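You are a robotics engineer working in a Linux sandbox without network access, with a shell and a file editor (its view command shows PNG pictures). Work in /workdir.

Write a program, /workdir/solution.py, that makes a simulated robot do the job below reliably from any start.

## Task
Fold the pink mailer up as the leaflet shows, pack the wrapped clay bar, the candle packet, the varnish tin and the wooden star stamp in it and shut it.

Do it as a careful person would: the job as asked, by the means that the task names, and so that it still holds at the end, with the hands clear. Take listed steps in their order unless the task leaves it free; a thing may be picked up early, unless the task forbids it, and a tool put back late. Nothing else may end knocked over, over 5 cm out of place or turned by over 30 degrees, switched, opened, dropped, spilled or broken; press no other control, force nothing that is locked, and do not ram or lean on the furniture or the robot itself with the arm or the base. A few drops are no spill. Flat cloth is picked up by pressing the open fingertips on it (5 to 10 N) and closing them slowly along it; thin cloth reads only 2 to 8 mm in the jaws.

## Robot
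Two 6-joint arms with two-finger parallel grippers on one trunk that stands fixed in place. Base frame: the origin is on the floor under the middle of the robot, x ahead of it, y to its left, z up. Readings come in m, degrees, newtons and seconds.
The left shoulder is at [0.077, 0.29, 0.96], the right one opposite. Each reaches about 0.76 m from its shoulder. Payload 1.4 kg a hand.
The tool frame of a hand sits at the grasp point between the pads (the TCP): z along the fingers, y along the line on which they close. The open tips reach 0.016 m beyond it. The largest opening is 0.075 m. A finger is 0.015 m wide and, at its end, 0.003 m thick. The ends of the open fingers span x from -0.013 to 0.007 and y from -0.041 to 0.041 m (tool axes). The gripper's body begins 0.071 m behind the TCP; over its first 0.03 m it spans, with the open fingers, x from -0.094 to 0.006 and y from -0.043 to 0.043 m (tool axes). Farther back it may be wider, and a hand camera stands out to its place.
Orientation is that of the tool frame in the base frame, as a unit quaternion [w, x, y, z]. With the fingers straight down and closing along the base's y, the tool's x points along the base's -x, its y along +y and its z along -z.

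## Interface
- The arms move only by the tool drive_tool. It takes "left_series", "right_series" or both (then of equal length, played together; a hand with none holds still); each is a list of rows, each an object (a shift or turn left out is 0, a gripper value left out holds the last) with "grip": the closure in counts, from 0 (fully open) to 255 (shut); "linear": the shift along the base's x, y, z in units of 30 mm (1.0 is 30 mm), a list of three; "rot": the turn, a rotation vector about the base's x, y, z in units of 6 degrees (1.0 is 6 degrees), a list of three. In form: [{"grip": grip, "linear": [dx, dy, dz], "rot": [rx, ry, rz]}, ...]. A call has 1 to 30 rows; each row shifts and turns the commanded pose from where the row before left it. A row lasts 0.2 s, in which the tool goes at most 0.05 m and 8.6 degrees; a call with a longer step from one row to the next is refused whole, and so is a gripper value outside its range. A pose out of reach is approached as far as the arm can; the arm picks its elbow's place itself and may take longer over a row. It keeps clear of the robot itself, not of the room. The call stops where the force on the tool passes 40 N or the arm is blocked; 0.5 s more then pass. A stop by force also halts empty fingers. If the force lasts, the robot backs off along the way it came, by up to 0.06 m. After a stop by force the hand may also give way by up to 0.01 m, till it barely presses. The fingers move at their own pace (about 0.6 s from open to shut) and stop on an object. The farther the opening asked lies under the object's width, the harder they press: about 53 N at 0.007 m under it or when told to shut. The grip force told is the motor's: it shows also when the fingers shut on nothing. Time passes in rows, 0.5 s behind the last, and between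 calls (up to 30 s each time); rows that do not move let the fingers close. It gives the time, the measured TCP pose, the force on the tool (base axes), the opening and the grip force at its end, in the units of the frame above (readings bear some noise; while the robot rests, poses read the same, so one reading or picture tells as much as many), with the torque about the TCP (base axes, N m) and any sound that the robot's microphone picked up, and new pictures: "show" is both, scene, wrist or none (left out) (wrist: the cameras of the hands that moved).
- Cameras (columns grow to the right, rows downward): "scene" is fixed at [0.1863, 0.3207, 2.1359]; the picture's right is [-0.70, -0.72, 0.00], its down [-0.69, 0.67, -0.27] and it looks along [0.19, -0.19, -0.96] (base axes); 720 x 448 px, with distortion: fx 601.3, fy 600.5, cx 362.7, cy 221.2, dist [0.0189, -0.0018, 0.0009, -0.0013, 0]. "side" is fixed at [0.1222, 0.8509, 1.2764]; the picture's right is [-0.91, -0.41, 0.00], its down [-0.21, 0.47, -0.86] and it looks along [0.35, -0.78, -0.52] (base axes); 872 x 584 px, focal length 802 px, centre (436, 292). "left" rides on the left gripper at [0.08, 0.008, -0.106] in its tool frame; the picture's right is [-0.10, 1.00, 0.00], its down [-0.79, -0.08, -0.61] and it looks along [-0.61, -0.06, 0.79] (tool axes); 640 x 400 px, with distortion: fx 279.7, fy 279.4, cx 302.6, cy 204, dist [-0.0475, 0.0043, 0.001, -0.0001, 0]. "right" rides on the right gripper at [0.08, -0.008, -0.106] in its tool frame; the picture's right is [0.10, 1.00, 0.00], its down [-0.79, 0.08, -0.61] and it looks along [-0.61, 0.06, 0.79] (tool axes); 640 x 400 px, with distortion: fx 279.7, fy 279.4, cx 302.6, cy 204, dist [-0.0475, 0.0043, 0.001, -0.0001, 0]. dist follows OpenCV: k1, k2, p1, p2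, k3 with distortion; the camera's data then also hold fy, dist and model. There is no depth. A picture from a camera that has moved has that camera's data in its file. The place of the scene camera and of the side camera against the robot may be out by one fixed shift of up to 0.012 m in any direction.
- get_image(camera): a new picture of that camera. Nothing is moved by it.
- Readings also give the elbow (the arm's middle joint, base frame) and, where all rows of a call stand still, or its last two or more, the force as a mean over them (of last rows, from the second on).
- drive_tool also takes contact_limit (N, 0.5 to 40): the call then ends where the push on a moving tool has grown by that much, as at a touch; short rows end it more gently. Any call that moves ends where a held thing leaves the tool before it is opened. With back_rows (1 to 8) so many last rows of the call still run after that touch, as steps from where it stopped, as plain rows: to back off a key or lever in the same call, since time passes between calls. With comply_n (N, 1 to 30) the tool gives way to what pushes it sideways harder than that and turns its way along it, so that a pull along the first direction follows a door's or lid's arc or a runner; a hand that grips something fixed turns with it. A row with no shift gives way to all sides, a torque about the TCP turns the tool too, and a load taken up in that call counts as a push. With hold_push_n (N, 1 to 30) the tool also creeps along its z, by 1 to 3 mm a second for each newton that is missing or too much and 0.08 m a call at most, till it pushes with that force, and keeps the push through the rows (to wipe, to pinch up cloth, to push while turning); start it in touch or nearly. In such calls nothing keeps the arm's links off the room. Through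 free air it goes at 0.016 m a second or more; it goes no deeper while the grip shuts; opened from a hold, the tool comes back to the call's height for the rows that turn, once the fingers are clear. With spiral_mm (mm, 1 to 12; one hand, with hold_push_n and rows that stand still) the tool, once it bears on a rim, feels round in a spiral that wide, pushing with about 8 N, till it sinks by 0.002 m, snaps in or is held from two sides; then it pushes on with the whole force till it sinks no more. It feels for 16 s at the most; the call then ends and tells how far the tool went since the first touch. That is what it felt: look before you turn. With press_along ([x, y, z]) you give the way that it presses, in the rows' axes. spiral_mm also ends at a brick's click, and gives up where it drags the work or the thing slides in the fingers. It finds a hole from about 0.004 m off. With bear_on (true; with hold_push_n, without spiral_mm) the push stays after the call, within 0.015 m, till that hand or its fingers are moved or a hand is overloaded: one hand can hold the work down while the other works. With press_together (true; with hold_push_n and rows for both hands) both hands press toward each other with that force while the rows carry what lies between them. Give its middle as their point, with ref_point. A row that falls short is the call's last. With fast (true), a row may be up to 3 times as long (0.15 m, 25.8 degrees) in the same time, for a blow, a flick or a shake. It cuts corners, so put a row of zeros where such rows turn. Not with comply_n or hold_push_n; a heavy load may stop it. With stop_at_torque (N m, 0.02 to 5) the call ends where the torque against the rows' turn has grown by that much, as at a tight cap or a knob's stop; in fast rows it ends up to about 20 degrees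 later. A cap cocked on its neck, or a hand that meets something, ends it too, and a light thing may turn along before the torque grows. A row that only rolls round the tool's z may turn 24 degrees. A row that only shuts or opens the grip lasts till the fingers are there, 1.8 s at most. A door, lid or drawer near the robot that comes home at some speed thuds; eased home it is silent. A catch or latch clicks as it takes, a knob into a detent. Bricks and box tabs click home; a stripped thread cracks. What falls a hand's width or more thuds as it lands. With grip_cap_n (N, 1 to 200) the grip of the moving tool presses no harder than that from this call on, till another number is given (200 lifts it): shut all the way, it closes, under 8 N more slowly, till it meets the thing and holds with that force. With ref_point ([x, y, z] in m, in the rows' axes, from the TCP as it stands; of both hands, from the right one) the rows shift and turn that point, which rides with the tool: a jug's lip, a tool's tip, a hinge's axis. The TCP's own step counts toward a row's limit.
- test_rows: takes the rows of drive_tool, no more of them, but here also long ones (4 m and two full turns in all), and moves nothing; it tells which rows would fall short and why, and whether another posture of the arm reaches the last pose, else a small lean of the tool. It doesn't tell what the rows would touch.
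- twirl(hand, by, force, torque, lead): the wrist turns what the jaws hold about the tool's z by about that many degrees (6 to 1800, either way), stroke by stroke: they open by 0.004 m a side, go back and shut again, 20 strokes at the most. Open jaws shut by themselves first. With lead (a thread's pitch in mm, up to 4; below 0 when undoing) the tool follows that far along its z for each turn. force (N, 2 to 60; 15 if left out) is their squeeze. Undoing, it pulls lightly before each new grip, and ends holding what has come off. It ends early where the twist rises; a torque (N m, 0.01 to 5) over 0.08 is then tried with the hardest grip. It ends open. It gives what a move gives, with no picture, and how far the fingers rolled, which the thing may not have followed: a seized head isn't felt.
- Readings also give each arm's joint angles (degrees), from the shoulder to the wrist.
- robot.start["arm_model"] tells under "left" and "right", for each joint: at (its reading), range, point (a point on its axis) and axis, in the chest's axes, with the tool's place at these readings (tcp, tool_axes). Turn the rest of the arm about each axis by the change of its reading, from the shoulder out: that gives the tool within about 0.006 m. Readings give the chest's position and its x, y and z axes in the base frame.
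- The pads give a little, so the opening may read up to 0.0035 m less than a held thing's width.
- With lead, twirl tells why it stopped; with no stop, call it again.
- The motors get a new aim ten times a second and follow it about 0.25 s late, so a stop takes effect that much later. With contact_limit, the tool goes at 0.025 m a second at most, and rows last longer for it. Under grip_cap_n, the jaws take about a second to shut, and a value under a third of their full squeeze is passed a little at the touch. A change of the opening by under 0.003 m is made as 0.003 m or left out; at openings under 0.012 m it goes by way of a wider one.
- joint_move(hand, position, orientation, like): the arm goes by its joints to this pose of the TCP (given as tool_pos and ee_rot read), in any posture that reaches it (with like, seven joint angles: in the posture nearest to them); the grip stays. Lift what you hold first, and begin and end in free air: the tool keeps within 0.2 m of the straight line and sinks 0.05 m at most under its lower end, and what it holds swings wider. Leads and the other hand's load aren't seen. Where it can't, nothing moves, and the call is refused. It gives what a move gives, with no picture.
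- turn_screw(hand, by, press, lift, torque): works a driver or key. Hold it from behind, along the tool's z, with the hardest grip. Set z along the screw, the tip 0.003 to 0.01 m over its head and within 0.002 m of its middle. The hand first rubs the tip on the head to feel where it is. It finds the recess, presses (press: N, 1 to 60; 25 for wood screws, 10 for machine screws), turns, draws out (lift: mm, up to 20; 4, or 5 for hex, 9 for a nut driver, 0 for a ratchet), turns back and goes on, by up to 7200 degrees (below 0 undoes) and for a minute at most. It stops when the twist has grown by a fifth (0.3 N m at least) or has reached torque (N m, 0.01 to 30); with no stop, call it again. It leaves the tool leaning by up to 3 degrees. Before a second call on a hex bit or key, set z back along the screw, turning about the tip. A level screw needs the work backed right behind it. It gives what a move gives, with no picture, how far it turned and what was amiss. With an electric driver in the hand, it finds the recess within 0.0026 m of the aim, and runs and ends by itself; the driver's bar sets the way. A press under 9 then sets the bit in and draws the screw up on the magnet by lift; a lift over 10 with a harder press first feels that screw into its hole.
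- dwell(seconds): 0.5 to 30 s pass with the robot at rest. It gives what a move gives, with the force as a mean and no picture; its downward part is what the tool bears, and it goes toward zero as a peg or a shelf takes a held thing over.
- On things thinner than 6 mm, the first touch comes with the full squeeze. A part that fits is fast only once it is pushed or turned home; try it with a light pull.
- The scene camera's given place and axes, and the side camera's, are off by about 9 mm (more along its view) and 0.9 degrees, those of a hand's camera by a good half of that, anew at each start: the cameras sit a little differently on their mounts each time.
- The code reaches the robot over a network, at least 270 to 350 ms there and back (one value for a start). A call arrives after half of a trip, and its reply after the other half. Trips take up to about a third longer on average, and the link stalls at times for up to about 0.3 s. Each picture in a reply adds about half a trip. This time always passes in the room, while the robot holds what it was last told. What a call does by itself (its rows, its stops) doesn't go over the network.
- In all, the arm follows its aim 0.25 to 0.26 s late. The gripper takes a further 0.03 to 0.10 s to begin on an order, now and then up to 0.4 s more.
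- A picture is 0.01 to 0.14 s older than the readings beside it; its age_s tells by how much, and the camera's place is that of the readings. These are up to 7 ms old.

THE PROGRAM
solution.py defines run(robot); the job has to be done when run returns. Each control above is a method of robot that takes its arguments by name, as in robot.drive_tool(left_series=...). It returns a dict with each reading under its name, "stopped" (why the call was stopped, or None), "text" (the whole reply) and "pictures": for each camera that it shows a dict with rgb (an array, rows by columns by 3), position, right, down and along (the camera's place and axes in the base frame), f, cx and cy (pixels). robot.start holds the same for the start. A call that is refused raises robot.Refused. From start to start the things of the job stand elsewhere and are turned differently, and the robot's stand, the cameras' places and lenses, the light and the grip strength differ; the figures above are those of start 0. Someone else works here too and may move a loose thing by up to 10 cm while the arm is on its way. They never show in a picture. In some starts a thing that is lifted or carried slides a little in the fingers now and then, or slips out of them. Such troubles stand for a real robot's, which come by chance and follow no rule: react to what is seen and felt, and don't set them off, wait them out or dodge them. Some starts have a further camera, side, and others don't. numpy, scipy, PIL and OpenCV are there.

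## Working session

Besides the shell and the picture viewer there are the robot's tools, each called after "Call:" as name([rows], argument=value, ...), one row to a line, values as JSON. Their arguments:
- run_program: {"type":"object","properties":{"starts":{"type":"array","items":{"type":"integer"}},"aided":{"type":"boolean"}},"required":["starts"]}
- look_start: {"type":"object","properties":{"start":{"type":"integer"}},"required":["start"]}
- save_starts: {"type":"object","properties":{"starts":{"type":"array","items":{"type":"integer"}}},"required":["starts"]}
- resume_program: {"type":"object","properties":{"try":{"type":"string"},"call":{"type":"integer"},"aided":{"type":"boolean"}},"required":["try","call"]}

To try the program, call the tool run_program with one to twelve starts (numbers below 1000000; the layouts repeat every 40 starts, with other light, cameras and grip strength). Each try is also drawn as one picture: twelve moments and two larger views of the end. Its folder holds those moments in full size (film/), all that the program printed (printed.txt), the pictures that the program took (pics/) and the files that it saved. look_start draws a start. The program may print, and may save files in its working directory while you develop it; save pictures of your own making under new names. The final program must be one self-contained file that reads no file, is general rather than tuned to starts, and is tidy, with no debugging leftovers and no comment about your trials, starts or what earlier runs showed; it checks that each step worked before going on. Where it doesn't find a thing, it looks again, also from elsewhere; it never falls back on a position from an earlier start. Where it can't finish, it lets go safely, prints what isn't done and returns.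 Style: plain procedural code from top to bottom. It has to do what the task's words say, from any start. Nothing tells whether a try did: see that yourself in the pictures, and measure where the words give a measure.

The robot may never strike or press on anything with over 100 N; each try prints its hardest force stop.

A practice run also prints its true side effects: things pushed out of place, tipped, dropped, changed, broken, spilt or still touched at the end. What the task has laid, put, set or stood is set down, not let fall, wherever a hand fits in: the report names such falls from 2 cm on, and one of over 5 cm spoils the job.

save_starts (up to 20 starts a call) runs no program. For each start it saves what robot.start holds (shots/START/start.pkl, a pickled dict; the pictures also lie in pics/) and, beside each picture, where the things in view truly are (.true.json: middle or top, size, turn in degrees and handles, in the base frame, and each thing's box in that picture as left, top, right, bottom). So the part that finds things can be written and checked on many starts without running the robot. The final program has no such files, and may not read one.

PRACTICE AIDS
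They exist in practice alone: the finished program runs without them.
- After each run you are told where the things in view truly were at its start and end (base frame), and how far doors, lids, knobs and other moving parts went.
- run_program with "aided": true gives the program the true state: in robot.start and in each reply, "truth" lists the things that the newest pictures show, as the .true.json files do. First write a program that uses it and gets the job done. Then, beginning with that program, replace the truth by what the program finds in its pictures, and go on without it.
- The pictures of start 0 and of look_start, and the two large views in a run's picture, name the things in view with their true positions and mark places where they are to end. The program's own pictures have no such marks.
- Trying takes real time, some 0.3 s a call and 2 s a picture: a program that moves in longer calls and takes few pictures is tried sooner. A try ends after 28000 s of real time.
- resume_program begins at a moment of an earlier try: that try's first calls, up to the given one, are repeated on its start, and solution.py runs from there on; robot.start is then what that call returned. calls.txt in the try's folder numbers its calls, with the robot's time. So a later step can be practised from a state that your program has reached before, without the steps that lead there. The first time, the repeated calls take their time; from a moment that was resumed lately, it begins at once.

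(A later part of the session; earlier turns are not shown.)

```bash
cd /workdir; cat src/d_fold.py
```

```text
# ---------------------------------------------------------------- handling the card

CORNER = np.array([6.0, 0.0, 0.0])      # the corner of the shut fingertips that leads when they are pitched


def work_with(hand):
    """The steps are written for the left hand; for the right one the mailer's frame is mirrored."""
    S["mirror"] = SIDE[hand]
    return hand, other(hand)


def at(x, y, z):
    return placed(S["box"], [S["mirror"] * x, y, z])


def along(x, y, z):
    return about_z(S["box"][2]) @ np.array([S["mirror"] * x, y, z], float)


def facing(heading, pitch=0.0, roll=0.0):
    return attitude(S["box"][2] + 90 + S["mirror"] * (heading - 90), pitch, S["mirror"] * roll)


def leaning(outward, lean, pitch, away=(1, 0, 0)):
    """Jaws across a crease, the heels pointing away along it, the hand leaning outward from it."""
    lengthwise = np.cross(outward, UP)
    return turn(-lean * lengthwise) @ attitude(bearing(np.sign(lengthwise @ away) * lengthwise), pitch)


def touch(point, axes, push=(0, 0, 0), part=CORNER, width=0.0, **manner):
    """A waypoint that brings a given part of the fingertips to a point."""
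    return to(np.asarray(point, float) - axes @ part, axes, width, push, **manner)


def fold(name):
    return S["folds"].get(name, 0.0)


def crease_torque(angle, length):
    """N mm that it takes to bend a fresh crease of this length so far."""
    return length / 186 * min(8 * angle, 70 + 2.2 * angle)


def ray(outward, angle):
    """The direction of a flap that has been raised by an angle, and the way that its end then moves."""
    c, s = np.cos(np.radians(angle)), np.sin(np.radians(angle))
    return c * outward + s * UP, c * UP - s * outward


def pinch(hand, what, way=None):
    drive(hand, way or to(width=0), rest=4)
    rep('pinch ' + what, hand)
    insist(0.9 < opening(hand) < 9, "the jaws have missed the " + what)


def let_go(hand):
    tip = tip_meant(hand)[0]
    drive(hand, [to(tip, push=-3 * UP), to(tip + 8 * UP), to(tip + 80 * UP)], step=20)


# ---------------------------------------------------------------- bringing the blank to where both hands can work

def short_of_leaflet(box):
    """This pose of the mailer, or one so much nearer that it keeps clear of the leaflet."""
    points = (mailer_points(box, S["folds"]) - placed(S["leaflet"], [0, 0, 0])) @ about_z(S["leaflet"][2])
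    room = (0.45 * points[:, 2] - points[:, 0])[np.abs(points[:, 1]) < 225].min(initial=500)
    return box + [min(0, room - 16), 0, 0]


def change_to(goal, start=None):
    start = S["box"] if start is None else start
    return np.r_[goal[:2] - start[:2], wrap(goal[2] - start[2])]


def poses_between(start, change, count):
    return [start] + [short_of_leaflet(start + k * change) for k in np.linspace(0, 1, count)[1:]]


def choose_stations():
    """The long walls are raised with the lid toward the nearer hand, all the rest with the lid away from the robot."""
    S["first"] = "left" if abs(wrap(S["box"][2])) < 90 else "right"
    S["sideways"] = short_of_leaflet(np.array([max(440, S["edge"] + 105), -60.0 * SIDE[S["first"]], 90.0 - 90 * SIDE[S["first"]]]))
    S["beyond"] = np.clip(400 - S["sideways"][0], 0, 45)      # where the blank lies near, the hands take it further out
    x, y, angle = S["leaflet"]
    S["station"] = np.array([min(max(425, S["edge"] + 85), x + y * np.tan(np.radians(angle)) - 200), 0.0, -90.0])
    swept = poses_between(S["box"], change_to(S["sideways"]), 9) + poses_between(S["sideways"], change_to(S["station"], S["sideways"]), 9)
    needed = np.any([footprint(box, 25) for box in swept], 0).astype(np.uint8)
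    cv2.rectangle(needed, *cells(placed(S["station"], [(-300, -170, 0), (300, 150, 0)])).tolist(), 1, -1)
    S["out of the way"] = cv2.distanceTransform(1 - needed, cv2.DIST_L2, 5) * GRID


PRESS_SPOTS = np.array([(side * x, y, CARD) for side in (1, -1) for x, y in (
    (195, 30), (195, -30), (170, 0), (125, 35), (125, -35), (118, 85), (118, -85), (110, 180), (60, 200), (50, 250),
    (0, 250), (60, 140), (60, -90), (30, -90), (70, 0))])


def at_ease(hand, path):
    """The most upright attitude in which the arm reaches all along a path near the table."""
    way = max(path - S[hand]["point"][0], key=lambda v: np.linalg.norm(v[:2]))
    return attitude(bearing(way), max(8.0, (np.linalg.norm(way[:2]) - 410) / 4.5))


def pressing_pair(poses):
    """Two spots far apart on the blank that the hands can press on all along its way, as their paths; or None."""
    paths = np.array([placed(box, PRESS_SPOTS) for box in poses]).swapaxes(0, 1)
    usable = {}
    for hand in HANDS:
        around = (cKDTree(S["fixtures"]), np.zeros((1, 4)))
        usable[hand] = [path for path in paths if path[:, 0].min() > S["edge"] + 25 and at_ease(hand, path)[2, 2] < -0.72
                        and all(is_free(hand, touch(point + 2 * UP, at_ease(hand, path)), around) for point in path[::3])]
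    pair = max(product(*usable.values()), key=lambda ab: (ab[0] - ab[1])[:, 1].min(), default=None)
    return pair if pair and (pair[0] - pair[1])[:, 1].min() > 110 else None


def slide_blank(goal):
    """Press on the blank with both hands and carry it toward a pose, by one stroke."""
    change = change_to(goal)
    change /= np.ceil(max(abs(change[2]) / 65, 0.01))
    for share in ([1, 1, 1], [0.5, 0.5, 0.5], [0.5, 0.5, 0], [0.25, 0.25, 0.25]):
        poses = poses_between(S["box"], change * share, 7)
        pair = pressing_pair(poses)
        if pair:
            break
    insist(pair, "the hands cannot both reach the blank")
    ways = {}
    for hand, path in zip(HANDS, pair):
        axes = at_ease(hand, path)
        drag = [2.6 * unit(b - a + 1e-6) - 7 * UP for a, b in zip(path, path[1:])]
        ways[hand] = ([touch(path[0] + 60 * UP, axes, free=True), touch(path[0] + 8 * UP, axes), touch(path[0], axes, -UP, step=2.5),
                       touch(path[0], axes, -7 * UP), touch(path[0], axes, drag[0])]
                      + [touch(p, axes, f) for p, f in zip(path[1:], drag)]
                      + [touch(path[-1], axes, -4 * UP), touch(path[-1] + 6 * UP, axes), touch(path[-1] + 70 * UP, axes)])
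    if clearances(S["left"], joints_for(S["left"], ways["left"][0]["tip"], ways["left"][0]["axes"])[0], 0, surroundings("left"))[1] < 20:
        stand_aside("right")
    move(**ways, step=14)
    S["box"] = S["box"] + 0.85 * (poses[-1] - S["box"])


# ---------------------------------------------------------------- the front and back walls

def hold_down(hand, spot, axes):
    drive(hand, [touch(spot + 80 * UP, axes, free=True), touch(spot + 8 * UP, axes), touch(spot, axes, -UP, step=2.5),
                 touch(spot, axes, -18 * UP)], step=20)


def scoop(hand, edge, outward, width=50.0):
    """Get a finger under the cut edge of a long flat flap; gives the means to place that finger, or None.

    One corner of the pad lifts the edge by friction. The finger then rocks about that corner till its
    other corner hangs below the card, leans back and slips in."""
    lengthwise = np.cross(outward, UP)
    side = np.sign(lengthwise[0])

    def finger(point, pitch, lean, push=(0, 0, 0), skew=0.0, **manner):
        axes = turn(-lean * lengthwise) @ attitude(bearing(side * lengthwise) - side * skew, pitch)
        return touch(point, axes, push, np.array([-7.0, side * width / 2, 0.0]), width, **manner)
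    start, press = edge + 8 * outward, -4 * outward
    drive(hand, [finger(start + 40 * UP, -2, 10, skew=16, free=True), finger(start + 8 * UP, -2, 10, skew=16),
                 finger(start, -2, 10, -UP, 16, step=2), finger(edge - outward, -2, 10, press - UP, 16, step=1.5),
                 finger(edge - outward, -2, 10, press - 7 * UP, 16)])
    edge = edge + (np.clip(astray(hand) @ outward, -5, 5) - 1) * outward
    rep('seat', hand)
    top = edge + 24 * UP - 1.5 * outward
    drive(hand, [finger(edge + UP, -2, 10, press, 16, step=0.7), finger(top, -2, 7, press, 16, step=5),
                 finger(top, 32, 7, press, 16), finger(top + UP, 32, 22, press)], swing=4)
    rep('top', hand, pic='scene')
    if astray(hand) @ outward < -10:
        drive(hand, finger(top + 25 * outward + 20 * UP, 32, 22))
        return None
    drive(hand, [finger(top + 2 * UP, 32, 45, press / 2), finger(top - 12 * outward + 12 * UP, 32, 50, press / 4, step=5)], swing=5)
    return finger


def astride(hinge, outward, angle, reach, pitch, width, **manner):
    """A waypoint for the jaws on either side of a flap that stands at an angle."""
    return to(hinge + reach * ray(outward, angle)[0], leaning(outward, 90 - angle, pitch), width, **manner)


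def by_lid(wall, lid, torque=0.0, press=0.0, width=0.0, depth=66.0, **manner):
    """A waypoint for the jaws on tuck and lid, which then bend the back wall like a rod.

    wall and lid are their angles to the table, torque is what the wall's crease takes."""
    out = along(0, 1, 0)
    (radial, onward), rod = ray(out, wall), (162 - depth) * ray(out, lid)[0]
    own = np.sign(lid - wall) * crease_torque(abs(lid - wall), 164)
    force = (torque - own) / 59 * onward - press * radial
    return to(at(S["beyond"], 56.5, 1.5) + 59 * radial + rod, leaning(out, 90 - lid, 28), width,
              np.r_[force, np.cross(force, rod) + own * np.cross(out, UP)], **manner)


def by_front(hand, angle, torque=0.0, press=0.0, width=0.0, lift=0.0, x=None, **manner):
    """A waypoint for the jaws on the front wall."""
    out, hinge = along(0, -1, 0), placed(S["box"], [-SIDE[hand] * (x or S["beyond"]), -56.5, 1.5 + lift])
    return to(hinge + 14 * ray(out, angle)[0], leaning(out, 90 - angle, 36, hinge - S[hand]["point"][0]), width,
              np.r_[-press * UP, torque * np.cross(out, UP)], **manner)


def take_lid(hand):
    """Get the jaws round the end of the lid, off the table or where it already stands up."""
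    out, wall, lid = along(0, 1, 0), fold("back"), fold("back") + fold("lid")
    if 59 * ray(out, wall)[0][2] + 162 * ray(out, lid)[0][2] > 28:
        end = by_lid(wall, lid, depth=0)["tip"]
        drive(hand, [astride(end, out, max(lid, 36), 50, 28, 70, free=True), astride(end, out, max(lid, 36), -25, 28, 70)], step=15)
        wall, lid = max(wall, 28), max(lid, 42)
    else:
        finger = next(filter(None, (scoop(hand, at(S["beyond"] + x, 277.4, -0.5), out) for x in (-30, -10, -42))), None)
        insist(finger, "the finger does not get under the lid")
        drive(hand, [finger(at(S["beyond"] - 30, 56.5, 1.5) + 200 * ray(out, a)[0], 32, 52, 0.7 * ray(out, a)[1]) for a in (15, 25)], step=15)
        wall, lid = 28, 42
    drive(hand, [by_lid(wall, lid, 60, width=50, depth=30), by_lid(wall, lid, 60, width=50)], step=15)
    pinch(hand, "lid", by_lid(wall + 2, lid, 120))


def raise_front(hand, helper):
    """With its back wall set, the blank tilts on the lid; the helper takes the front wall and bends it well past square."""
    back, out = at(S["beyond"], 56.5, 1.5), along(0, 1, 0)
    drive(helper, astride(back, -out, 24, 215, 36, 60, free=True))
    drive(hand, by_lid(22, 22, -30, 1), swing=5, rest=1)
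    rep('tilt', hand, pic='scene')
    drive(helper, astride(back, -out, 24, 127, 36, 60), step=20)
    pinch(helper, "front wall")
    move(**{hand: [by_lid(30, 23), by_lid(37, 22, 0, 1), by_lid(39, 19, 0, 1)],
            helper: [by_front(helper, 45, 120, lift=28), by_front(helper, 60, 190, lift=5), by_front(helper, 70, 220, 4, step=3)]}, step=15)


def raise_long_walls():
    """The creases spring back, so each wall is bent far beyond square."""
    hand, helper = work_with(S["first"])
    if fold("front") < 25:
        hold_down(helper, at(20, -25, CARD), facing(0, 15, 25))
        take_lid(hand)
        drive(hand, [by_lid(a, a - 5, crease_torque(a, 186), 3) for a in (50, 75, 100)], swing=5, rest=1)
        rep('back', hand, helper, pic='scene')
        drive(hand, [by_lid(75, 75, 150, 3), by_lid(55, 55, 0, 1)], swing=5)
        let_go(helper)
        S["folds"].update(back=55.0, lid=0.0)
        raise_front(hand, helper)
    else:
        hold_by_front(helper, fold("front"), 0)
        take_lid(hand)
        drive(hand, by_lid(39, 19, 0, 1), swing=5)
    drive(helper, [by_front(helper, a, crease_torque(a, 186) + 35 * max(0, a - 132), np.interp(a, [110, 143], [7, 11]))
                   for a in (110, 135, 143)], swing=5, rest=2)
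    rep('front', hand, helper, pic='scene')
    drive(helper, [by_front(helper, 110, 150, 7), by_front(helper, 80, 0, 8)], swing=5)
    drive(hand, [by_lid(*stage) for stage in ((65, 55, 120, 3), (90, 68, 240, 6), (112, 76, 300, 8), (130, 80, 330, 9), (146, 82, 720, 10))],
          step=10, swing=5, rest=2)
    rep('back', hand, helper, pic='scene')
    drive(hand, [by_lid(138, 84, 330, 5), by_lid(125, 84, 200, 4), by_lid(105, 86, 100, 3), by_lid(88, 88, 0, 1)], step=10, swing=5)
    move(**{hand: to(width=40), helper: to(width=40)}, rest=2)
    move(**{hand: by_lid(86, 76, width=40, depth=-25), helper: by_front(helper, 80, width=40, lift=80)})
    S["holder"] = None
    S["folds"].update(front=79.0, back=78.0, lid=-33.0, tuck=0.0)
    stand_aside(hand)
    inspect(helper, "back", "lid", "front")
    insist(min(fold("front"), fold("back")) > 62, "the front and back walls do not stand")


# ---------------------------------------------------------------- holding and shifting the box

def take_hold(hand):
    """Note how the box lies in a hand that has gripped it."""
    tip, axes = tip_now(hand)
    S["hold"] = (hand, axes.T @ (placed(S["box"], [0, 0, 0]) - tip), axes.T @ about_z(S["box"][2])[:, 0])


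def follow_hold():
    hand, middle, right = S["hold"]
    tip, axes = tip_now(hand)
    S["box"] = np.r_[(tip + axes @ middle)[:2], bearing(axes @ right)]


def square_to(hand, outward, middle):
    """A panel lies flat between the jaws: correct the box's turn, and its place so that the panel's middle fits."""
    tip, axes = tip_now(hand)
    normal = axes[:, 1] * np.sign(axes[:, 1] @ outward)
    level = unit(normal * [1, 1, 0])
    shift = normal @ (tip - middle) / (normal @ level)
    S["box"] = S["box"] + np.r_[shift * level[:2], wrap(bearing(level) - bearing(outward))]


def release(lean=0.0):
    """Take the holding hand off the front wall; it leans away by so much as it rises."""
    hand, S["holder"] = S["holder"], None
    if hand:
        tip, axes = tip_meant(hand)
        drive(hand, to(tip), rest=1)
        drive(hand, to(width=38), rest=2)
        drive(hand, [to(tip + 14 * UP, turn(lean * about_z(S["box"][2])[:, 0]) @ axes), to(tip + 100 * UP)])


def hold_by_front(hand, angle, x=50.0):
    if S["holder"] != hand:
        release()
        if not is_free(hand, by_front(hand, angle, width=56, lift=10, x=x), surroundings(hand), -50):
            stand_aside(other(hand))
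        drive(hand, [by_front(hand, angle - 4, width=56, lift=110, x=x, free=True), by_front(hand, angle - 2, width=56, lift=10, x=x)])
        pinch(hand, "front wall", by_front(hand, angle, lift=10, x=x))
        square_to(hand, along(0, -1, 0), at(0, -56.5, 1.5))
        S["holder"] = hand
    drive(hand, by_front(hand, angle, 0, 12, lift=10, x=x), rest=1)
    take_hold(hand)
    S["folds"]["front"] = angle


def shift_box(goal, holder):
    """Slide the box to a pose by the hand that holds it."""
    change, push = change_to(goal), S[holder]["push"]
    if np.abs(change / [8, 8, 3]).max() > 1:
        drive(holder, to(), rest=1)
        take_hold(holder)
        tip, axes = tip_meant(holder)
        held = (tip - at(0, 0, 0)) @ about_z(S["box"][2])
        drive(holder, [to(placed(box, held), about_z(box[2] - S["box"][2]) @ axes) for box in poses_between(S["box"], change, 7)[1:]],
              step=15, swing=5, rest=2)
        follow_hold()
        drive(holder, to(push=push), rest=1)


def hold_at_station(holder, angle):
    """Take the box by its front wall and bring it to its station; a quarter turn takes one hand after the other."""
    change = change_to(S["station"])
    if abs(change[2]) > 55:
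        nearer = "left" if change[2] > 0 else "right"
        hold_by_front(nearer, angle)
        shift_box(S["box"] + change * 0.55, nearer)
        release()
    if abs(change[2]) > 20:
        stand_aside(other(holder))
    hold_by_front(holder, angle)
    shift_box(S["station"], holder)


# ---------------------------------------------------------------- the ears and side walls

def fold_ear(hand, end):
    """Push the left ear of the front (-1) or back (1) wall round, till it springs back to square."""
    out = along(-1, 0, 0)

    def tip(angle, force=0.0, off=6.0, reach=37.0):
        upward, inward = ray(along(0, end, 0), np.interp(angle, [70, 150], [64, 54]) if end > 0 else 80)
        hinge = at(-90, 56.5 * end, 1.5) + 25 * upward
        c, s = np.cos(np.radians(angle)), np.sin(np.radians(angle))
        radial, onward = c * out + s * inward, c * inward - s * out
        axes = leaning(out, np.interp(angle, [0, 150], [38, 28]), np.interp(angle, [0, 150], [20, 18 + 18 * end]))
        return to(hinge + reach * radial - off * onward, axes, 0, force * onward)
    start = tip(0, off=36, reach=42)
    drive(hand, [to(start["tip"] + 50 * out + 90 * UP, start["axes"], 0, free=True), to(start["tip"] + 30 * out + 15 * UP), start])
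    drive(hand, [tip(a, crease_torque(a, 55) / 38) for a in (0, 20, 40, 60, 80, 100, 120, 135, 148, 158)], step=8, rest=1)
    rep('ear', hand, pic='scene')
    drive(hand, [tip(130, 1.3), tip(112, 0.7), tip(90), tip(80, off=18)], step=12)
    drive(hand, to(tip_meant(hand)[0] + 90 * UP + 30 * out))


def nudge_back_wall(hand):
    """Push the back wall upright again, near its left corner."""
    axes = leaning(along(-1, 0, 0), 66, 22)
    drive(hand, [to(at(-190, 96, 100), axes, 0, free=True), to(at(-130, 96, 45)), to(at(-76, 96, 28)),
                 to(at(-76, 65, 30), push=along(0, -4, 0), step=6)], rest=1)
    rep('nudge', hand, pic='scene')
    drive(hand, [to(at(-76, 90, 30), step=5), to(at(-130, 96, 45)), to(at(-190, 96, 100))])


def beside(way, height, push=(0, 0), **manner):
    """A waypoint for the shut fingers, so far outside the foot of the left wall and so high."""
    out = along(-1, 0, 0)
    return to(at(-93.3 - way, 0, height), leaning(out, np.interp(way, [105, 150], [60, 48]), 20), 0, push[1] * UP - push[0] * out, **manner)


def raise_side(hand, holder):
    """The holder tilts the box, so that a finger gets under the left flap and can push it upright."""
    crease, pivot = np.cross(along(-1, 0, 0), UP), at(93.3, 0, 0)
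    (grip, level), push, tilt = tip_meant(holder), S[holder]["push"], turn(9 * crease)
    drive(hand, beside(170, 70, free=True))
    move(**{hand: beside(160, 16), holder: to(pivot + tilt @ (grip - pivot), tilt @ level, push=-2 * UP)}, step=15, swing=3, rest=1)
    drive(hand, beside(105, 18), step=12)
    move(**{hand: [beside(92, 50), beside(84, 58, (0.5, 1))], holder: [to(grip, level, push=-2 * UP), to(grip, push=push)]}, step=8)
    drive(hand, [beside(62, 76, (1, 1)), beside(35, 88, (1.5, 0.5)), beside(0, 92, (2, 0))], step=12, rest=1)
    rep('raised', hand, holder, pic='scene')
    drive(hand, [beside(45, 80), beside(90, 55), beside(135, 60), beside(150, 165)], step=20)
    follow_hold()


def fold_ears(side):
    """Turn in both ears of a side, and give its flap a first bend so that it clears them later."""
    hand, holder = work_with(side)
    ears, wall = [side + " front ear", side + " back ear"], side + " wall"
    hold_at_station(holder, 80)
    inspect(hand)
    for end, ear in zip((-1, 1), ears):
        if fold(ear) < 60:
            fold_ear(hand, end)
            S["folds"][ear] = 90.0
    if side == S["first"]:
        nudge_back_wall(hand)
    if fold(wall) < 25:
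        raise_side(hand, holder)
        S["folds"][wall] = 42.0
    inspect(hand, wall, *ears)
    insist(min(map(fold, ears)) > 60 and fold(wall) > 25, "the " + side + " ears and flap have not stayed")


def slacken(hand, force):
    """Ease a firm grip to a light one."""
    firm = opening(hand)
    for cap in (force, force - 1, force - 2):
        drive(hand, to(width=0), rest=8, grip_cap_n=cap)
        if opening(hand) > firm + 0.25:
            break
        drive(hand, to(width=0), rest=2, grip_cap_n=200)


def draw_ears_down(hand, taken, depth):
    """A light grip takes the back ear along, and with it the back wall upright, and slides on the front ear."""
    goal, push = taken + depth * along(0, -0.55, -1), 4.0
    for _ in range(5):
        drive(hand, to(goal, push=-push * UP, step=3), rest=1)
        short = depth + 0.42 * push - (taken - tip_now(hand)[0])[2]
        if short < 1.5:
            break
        push += 2
    drive(hand, to(push=-push * UP), rest=3, grip_cap_n=200)
    drive(hand, to(push=-14 * UP), rest=1)
    rep(f'firm {short:.1f} {push:.1f}', hand, pic='scene')


def clamp_ears(hand):
    """Take both ears of a side in one pinch; gives the place where they were taken."""
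    drive(hand, [to(at(-90, 17, 155), leaning(along(-1, 0, 0), 0, 46), 36, free=True), to(at(-90, 17, 28), step=20)], rest=1)
    drive(hand, to(width=0), rest=12, grip_cap_n=8)
    rep('light', hand, pic='scene')
    insist(1.5 < opening(hand) < 7, "the jaws have missed the ears")
    taken = tip_now(hand)[0]
    draw_ears_down(hand, taken, 9)
    return taken


def astride_side(outer, inner, push=(0, 0), **manner):
    """A waypoint for both fingertips, each given by its way inward from the left wall's foot and its height."""
    out, span, middle = along(-1, 0, 0), np.subtract(inner, outer), np.add(inner, outer) / 2
    return to(at(middle[0] - 93.3, 0, middle[1]), leaning(out, bearing(span), 20), np.linalg.norm(span),
              push[1] * UP - push[0] * out, **manner)


def roll_over(hand):
    """Raise the left wall and roll its inner half over the ears."""
    drive(hand, [beside(150, 165, free=True), beside(150, 25), beside(85, 25)], step=20)
    for stage in ([((-90, 22), (-70, 65), (0.5, 1))],
                  [((-60, 20), (-32, 80), (1, 0.5)), ((-28, 28), (4, 94), (1.5, 0))],
                  [((-12, 30), (26, 94), (2, -1)), ((-2, 32), (42, 87), (2, -2))],
                  [((-2, 40), (47, 76), (1.5, -3)), ((-2, 44), (47, 63), (1, -3))],
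                  [((-2, 44), (47, 52), (0, -3)), ((-2, 38), (45, 38), (0, -3))]):
        drive(hand, [astride_side(*jaws) for jaws in stage], step=5, swing=4, rest=2)
    rep('over', hand, pic='scene')


def squeeze_home(hand):
    """Squeeze the inner wall home, and draw its tabs down into their slots with a light grip."""
    drive(hand, [astride_side((-2, z), (way, z), (0, -1.5)) for way, z in ((39, 25), (30, 21), (22, 21))], step=5, rest=2)
    rep('roll', hand, pic='scene')
    S["heard"] = []
    drive(hand, astride_side((3, 21), (3.01, 21)), rest=4)
    rep('shut', hand, pic='scene')
    insist(5 < opening(hand) < 12, "the inner wall does not come home")
    slacken(hand, 8)
    for z, force in ((17, 6), (13, 10), (10, 14), (8, 18)):
        drive(hand, astride_side((3, z), (3.01, z), (0, -force)), step=2, rest=2)
        rep('slide', hand, pic='scene')
        if S["heard"]:
            break
    drive(hand, astride_side((3, 14), (3.01, 14)))
    drive(hand, astride_side((-10, 14), (17, 14)), rest=1, grip_cap_n=200)
    drive(hand, astride_side((-10, 95), (17, 95)))
    insist(S["heard"], "the " + hand + " wall's tabs have not clicked home")
    drive(hand, [to(at(-89, 0, 90), facing(0, 0, 20), 0), to(at(-89, 0, 70)), to(at(-89, 0, 63), step=2), to(at(-89, 0, 61), push=-20 * UP)], rest=2)
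    rep('seat', hand, pic='scene')
    let_go(hand)


def lock_side(side):
    """Roll a side wall home. It closes only over ears that lie level, so the other hand sees to that from the far side."""
    hand, holder = side, other(side)
    parts, taken = [side + " wall", side + " top", side + " inner"], None
    if fold(holder + " inner") > 60:
        work_with(holder)
        drive(holder, [to(at(-90, 0, 95), leaning(along(-1, 0, 0), 0, 20), 36, free=True), to(at(-90, 0, 35))])
        drive(holder, to(width=0), rest=3)
        insist(5 < opening(holder) < 12, "the jaws have missed the side wall")
        square_to(holder, along(-1, 0, 0), at(-90, 0, 1.5))
        drive(holder, to(push=-12 * UP), rest=1)
    else:
        hold_by_front(hand, 88)
        inspect(holder)
        work_with(holder)
        taken = clamp_ears(holder)
        release()
        S["folds"].update(front=88.0, back=80.0)
    inspect(hand)
    work_with(hand)
    roll_over(hand)
    if taken is not None:
        slacken(holder, 9)
        draw_ears_down(holder, taken, 18)
    squeeze_home(hand)
    S["folds"].update(dict.fromkeys(parts, 90.0), back=88.0)
    stand_aside(hand)
    tip = tip_meant(holder)[0]
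    drive(holder, to(tip), rest=1)
    drive(holder, to(width=30), rest=2)
    drive(holder, to(tip + 145 * UP))
    stand_aside(holder)
    inspect(hand, *parts)
    insist(min(map(fold, parts)) > 60, "the " + side + " wall has sprung open")
```

```bash
cd /workdir; cat src/a_shape.py src/f_run.py
```

```text
# ---------------------------------------------------------------- the mailer's shape

def both_halves(half):
    return np.vstack([half, np.array(half)[::-1] * [-1, 1]])


# Each panel as it lies flat: the panel that it hangs on, how far out their crease is and which way, its outline.
PANELS = {
    "floor": (None, 0.0, (0, 0), both_halves([(93.3, -56.5), (93.3, 56.5)])),
    "front": ("floor", 56.5, (0, -1), both_halves([(7, -107.5), (10.5, -115.2), (91, -115.2), (91, -56.5)])),
    "back": ("floor", 56.5, (0, 1), both_halves([(91, 56.5), (91, 115.5)])),
    "lid": ("back", 115.5, (0, 1), both_halves([(82, 115.5), (82, 225)])),
    "tuck": ("lid", 225.0, (0, 1), both_halves([(78.5, 225), (78.5, 254), (76.5, 262.5), (72, 269.8), (65, 275.2), (56, 277.4)]))}
EAR = np.array([(90, 58.7), (139.5, 58.7), (143.3, 63), (143.3, 97.5), (117.8, 111.4), (90, 113.3)])
SIDE_PANELS = {
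    "front ear": ("front", 90.0, (EAR * [1, -1])[::-1]),
    "back ear": ("back", 90.0, EAR),
    "wall": ("floor", 93.3, [(93.3, -57.9), (152.3, -57.9), (152.3, 57.9), (93.3, 57.9)]),
    "top": ("{} wall", 152.3, [(152.3, -54.3), (159.1, -54.3), (159.1, 54.3), (152.3, 54.3)]),
    "inner": ("{} top", 159.1, [(159.1, -54), (217, -50.8), (217, -41), (219.7, -38.5), (219.7, -20.5), (217, -18),
                                (217, 18), (219.7, 20.5), (219.7, 38.5), (217, 41), (217, 50.8), (159.1, 54)]),
    "wing": ("lid", 82.0, [(82, 117), (86, 117), (98.7, 122.6), (109.5, 131.2), (117.5, 140.2), (124.3, 149.3),
                           (133, 164), (133, 200.7), (82, 218)])}
PANELS.update({f"{side} {name}": (parent.format(side), crease, (-SIDE[side], 0),
                                  (np.array(outline) * [-SIDE[side], 1])[::-SIDE[side]])
               for side in HANDS for name, (parent, crease, outline) in SIDE_PANELS.items()})


def placed(box, points):
    """From the mailer's frame to the robot's; box is its x, y and turn."""
    return np.asarray(points, float) @ about_z(box[2]).T + [box[0], box[1], TABLE]


def panel_poses(box, folds):
    """For each panel, the turn and shift that take its flat outline to where it is."""
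    poses = {None: (about_z(box[2]), placed(box, [0, 0, CARD / 2]))}
    for name, (parent, crease, outward, _) in PANELS.items():
        out = np.array([*outward, 0.0])
        fold = turn(folds.get(name, 0.0) * np.array([out[1], -out[0], 0.0]))
        axes, shift = poses[parent]
        poses[name] = (axes @ fold, shift + axes @ (out - fold @ out) * crease)
    return poses


def flat(points):
    return np.c_[points, np.zeros(len(points))]


def speckle(outline, gap=14.0):
    """Points all over a panel."""
    xs, ys = (np.arange(low + gap / 2, high, gap) for low, high in zip(outline.min(0), outline.max(0)))
    inside = [(x, y) for x in xs for y in ys if cv2.pointPolygonTest(outline.astype(np.float32), (x, y), False) > 0]
    rim = [np.linspace(a, b, int(np.linalg.norm(b - a) / gap) + 2)[1:] for a, b in zip(outline, np.roll(outline, -1, 0))]
    return flat(np.vstack(rim + inside))


SPECKLES = {name: speckle(panel[3]) for name, panel in PANELS.items()}


def mailer_points(box, folds):
    poses = panel_poses(box, folds)
    return np.vstack([SPECKLES[name] @ poses[name][0].T + poses[name][1] for name in PANELS])


# ---------------------------------------------------------------- the things that go in it

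# Length, width, the heights between which it is coloured, that colour, and whether it has a white label.
ITEMS = {"clay bar": (62, 40, 1, 18, (0.72, -0.7), True),
         "candle packet": (60, 30, 1, 18, (-0.68, -0.73), True),
         "varnish tin": (39, 39, 12, 19, (-0.72, 0.7), False),
         "star stamp": (34, 34, 1, 18, (0.55, -0.83), False)}


def item_outline(name):
    half = np.array(ITEMS[name][:2]) / 2
    if name == "varnish tin":
        return half * [about_z(angle)[:2, 0] for angle in range(0, 360, 20)]
    return half * [(1, 1), (1, -1), (-1, -1), (-1, 1)]


SPECKLES.update({name: speckle(item_outline(name)) + 16 * UP for name in ITEMS})


# ---------------------------------------------------------------- getting about without touching anything

def beads(start, end, first, last, count):
    """A row of balls, each as place and radius."""
    start, end = np.r_[start, first], np.r_[end, last]
    return start + np.arange(count)[:, None] / (count - 1) * (end - start)


# In the tool's axes, from the fingertips: the gripper with its camera, and one finger at the middle.
GRIPPER = np.vstack([beads((-44, 0, -182), (-44, 0, -120), 32, 32, 3), beads((-5, 0, -150), (80, 0, -126), 9, 18, 4)]
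                    + [beads((x, -30, -102), (x, 30, -102), 17, 17, 3) for x in (-80, -44, -8)])
FINGER = np.vstack([beads((0, 2, -5), (-4, 10, -72), 5, 12, 6), beads((-22, 4, -30), (-84, 9, -76), 6, 11, 5)])
MARGINS = np.array([22.0, 25.0, 15.0, 12.0])      # to the things, the other arm, the table and the robot's body


def balls(arm, q, width):
    """The arm as balls: upper arm, forearm, wrist, gripper and fingers."""
    cal = arm["cal"]
    place, axes, p, lines = chain(arm, q + cal[:6] + sag(arm, q))
    bend = p[2] + 72 * turn(-42 * lines[2]) @ unit(p[3] - p[2])
    out = np.sign(lines[4] @ (p[4] - p[5])) * lines[4]
    hand = np.vstack([GRIPPER, FINGER + [0, width / 2, 0, 0], FINGER * [1, -1, 1, 1] - [0, width / 2, 0, 0]])
    hand[:, :3] = place + (hand[:, :3] + TIP) @ axes.T
    whole = np.vstack([beads(p[1], p[2], 42, 42, 6), beads(bend, p[3], 40, 34, 7), beads(p[3], p[4] - 40 * out, 34, 34, 3),
                       beads(p[4] + 10 * out, p[4] + 28 * out, 36, 36, 2), hand])
    whole[:, :3] = (whole[:, :3] - BASE_PIVOT) @ turn(cal[6:9]).T + BASE_PIVOT + cal[9:12]
    return whole


def surroundings(hand, apart_from=None):
    """What a hand has to keep clear of: points on the things, and the other arm as it is and as it is told to be."""
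    points = [S["fixtures"]] + [placed(item, SPECKLES[name]) for name, item in S["items"].items() if name != apart_from]
    if S["box"] is not None:
        points.append(mailer_points(S["box"], S["folds"]))
    arm = S[other(hand)]
    return cKDTree(np.vstack(points)), np.vstack([balls(arm, q, arm["width"]) for q in (arm["q"], arm["aim"])])


def clearances(arm, q, width, around):
    things, rival = around
    own = balls(arm, q, width)[4:]
    centre, radius = own[:, :3], own[:, 3]
    body = np.minimum(np.maximum(centre[:, 0] - 170, centre[:, 2] - 925), np.maximum(centre[:, 0] - 80, np.abs(centre[:, 1]) - 120))
    return np.array([(things.query(centre, distance_upper_bound=120)[0] - radius).min(),
                     (cdist(centre, rival[:, :3]) - radius[:, None] - rival[:, 3]).min(),
                     (centre[:, 2] - radius).min() - TABLE, (body - radius)[2:].min()])


def joint_steps(arm, stations, step, swing):
    """Joint angles from station to station, no further apart than that for the fingertips."""
    rows = []
    for a, b in zip(stations, stations[1:]):
        poses = [chain(arm, a + (b - a) * k)[:2] for k in (0, 0.5, 1)]
        count = 2 * max(max(np.linalg.norm(u[0] - v[0]) / step, np.linalg.norm(turn_of(u[1] @ v[1].T)) / swing)
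                        for u, v in zip(poses, poses[1:]))
        rows += list(np.linspace(a, b, int(max(count, np.abs(b - a).max() / swing / 1.5)) + 2)[1:])
    return rows


def find_route(hand, goal, width):
    """Stations between the arm's joint angles and the goal's that keep it clear, and by how much they fail to."""
    arm, around = S[hand], surroundings(hand)
    ends = [(q, chain(arm, q)[0], np.minimum(clearances(arm, q, width, around), MARGINS)) for q in (arm["q"], goal)]
    low, high = (arm["limits"] + [[4, -4], [4, -4], [16, -16], [4, -4], [4, -4], [4, -4]]).T

    def fault(vias):
        total = 0.0
        for q in joint_steps(arm, [arm["q"], *vias, goal], 30, 12)[:-1]:
            need = np.min([MARGINS] + [gaps - 4 + 0.2 * np.linalg.norm(chain(arm, q)[0] - place) for _, place, gaps in ends], 0)
            total += np.maximum(need - clearances(arm, q, width, around), 0).sum()
        return total

    def drawn_back(q, back, up):
        place, axes = chain(arm, q)[:2]
        return np.clip(solve(arm, place - back * axes[:, 2] + up * UP, axes, q)[0], low, high)
    best, chance = (fault([]), []), np.random.default_rng(0)
    shifts = [(60, 40), (0, 90), (110, 0), (60, 120)]
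    for attempt in range(200):
        if best[0] < 3:
            break
        if attempt < len(shifts):
            vias = [drawn_back(q, *shifts[attempt]) for q in (arm["q"], goal)]
            vias.insert(1, np.mean(vias, 0))
        else:
            vias = np.array(best[1] or np.linspace(arm["q"], goal, 5)[1:-1])
            nudge = chance.normal(size=6) * chance.choice([5, 12, 25])
            vias = list(np.clip(vias + np.outer(chance.random(3) < 0.6, nudge), low, high))
        best = min(best, (fault(vias), vias), key=lambda route: route[0])
    return best[1], best[0]


def travel(hand, way, show=None):
    """Take a hand to a waypoint through free air."""
    arm = S[hand]
    goal, room = joints_for(arm, way["tip"], way["axes"])
    width = arm["width"] if way["width"] is None else way["width"]
    vias, fault = find_route(hand, goal, max(width, arm["width"])) if room >= 0 else ([], np.inf)
    insist(fault <= 40, "there is no clear way for the " + hand + " arm")
    rows = joint_steps(arm, [arm["q"], *vias, goal], 45, 8) + [goal] * (2 if show else 1)
    send({hand: [aim_for(arm, q, np.zeros(6), width) for q in rows]}, show)


def is_free(hand, way, around, margin=8.0):
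    """Whether the arm reaches a waypoint with room to spare, and without touching anything there."""
    q, room = joints_for(S[hand], way["tip"], way["axes"])
    return room > 5 and (clearances(S[hand], q, way["width"], around) > [margin, 15, -4, 6]).all()


def back_off():
    """Set down what is carried, let go of the card, and take both hands out of it."""
    S["holder"] = None
    for hand in HANDS:
        for back, up in ((45, 75), (0, 100), (80, 20)):
            try:
                if S["load"] and opening(hand) > 20 and S[hand]["width"] == 0:
                    drive(hand, to(np.r_[tip_meant(hand)[0][:2], TABLE + S["load"][1][2] + CARD]), step=6, rest=2)
                if clearances(S[hand], S[hand]["q"], S[hand]["width"], surroundings(hand))[[0, 2]].min() < 40:
                    tip, axes = tip_meant(hand)
                    drive(hand, to(), rest=1)
                    drive(hand, to(width=np.clip(opening(hand) + 12, 30, OPEN)), rest=2, grip_cap_n=200)
                    drive(hand, to(tip - back * axes[:, 2] + up * UP), step=15)
                break
            except Setback as trouble:
                print("Backing off:", trouble)
    S["load"] = None


# ---------------------------------------------------------------- the job

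def get_ready():
    for hand in HANDS:
        anchor(hand)
    stand_aside(*HANDS)
    find_blank()
    views = survey()
    insist(any(find_leaflet(view, S["box"]) for view in views), "the leaflet is not in sight")
    for name in ITEMS:
        look_for(name, views)
    find_table(views, S["box"])
    choose_stations()


def in_the_way(name):
    return S["out of the way"][tuple(cells(S["items"][name])[::-1])] < 36 or not any(grips(name, S["items"][name], True))


def clear_away(name):
    look_for(name)
    if in_the_way(name):
        park(name)


def lay_blank():
    stand_aside(*HANDS)
    inspect(other(S["first"]))
    for _ in range(7):
        if np.abs(change_to(S["sideways"]) / [12, 25, 6]).max() < 1:
            stand_aside(*HANDS)
            survey()
            return
        slide_blank(S["sideways"])
        inspect(other(S["first"]))
    raise Setback("the blank does not slide into place")


def pack(name):
    look_for(name)
    if not is_packed(name):
        if not any(grips(name, S["items"][name], True)):
            park(name)
        hand = next(grips(name, S["items"][name], True))[0]
        stand_aside(other(hand))
        inspect(hand)
        put_in(name)
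        stand_aside(hand)
        look_for(name)
        note('packed', name)
        insist(is_packed(name), "the " + name + " does not lie clear of the walls")


def check_contents():
    for name in ITEMS:
        pack(name)


def persist(step, *arguments):
    """Do a step; after a setback let go, look at the mailer again and try anew."""
    for tries_left in (3, 2, 1, 0):
        try:
            if tries_left < 3 and S["scene"]:
                stand_aside(*HANDS)
                for hand in HANDS:
                    anchor(hand)
                inspect("left", *S["folds"])
            return step(*arguments)
        except Setback as trouble:
            print("Setback:", trouble)
            note('setback', trouble)
            back_off()
            if not tries_left:
                raise


def steps():
    yield "find the mailer and the things", get_ready
    for name in ITEMS:
        yield "move the " + name + " out of the way", clear_away, name
    yield "lay the blank in reach", lay_blank
    yield "raise the front and back walls", raise_long_walls
    sides = other(S.get("first", "left")), S.get("first", "left")
    for side in sides:
        yield "fold the " + side + " ears in", fold_ears, side
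    for side in sides:
        yield "roll and lock the " + side + " wall", lock_side, side
    for name in ITEMS:
        yield "pack the " + name, pack, name
    yield "see that all four things are in", check_contents
    yield "fold the lid's flaps", fold_lid_flaps
    yield "shut the lid", shut_lid


def run(robot):
    set_up_arms(robot)
    to_do = steps()
    for what, *step in to_do:
        try:
            persist(*step)
        except Setback:
            print("Not done:", "; ".join([what] + [later[0] for later in to_do]))
            return
    stand_aside(*HANDS)
    print("The mailer is folded, packed and shut.")
```

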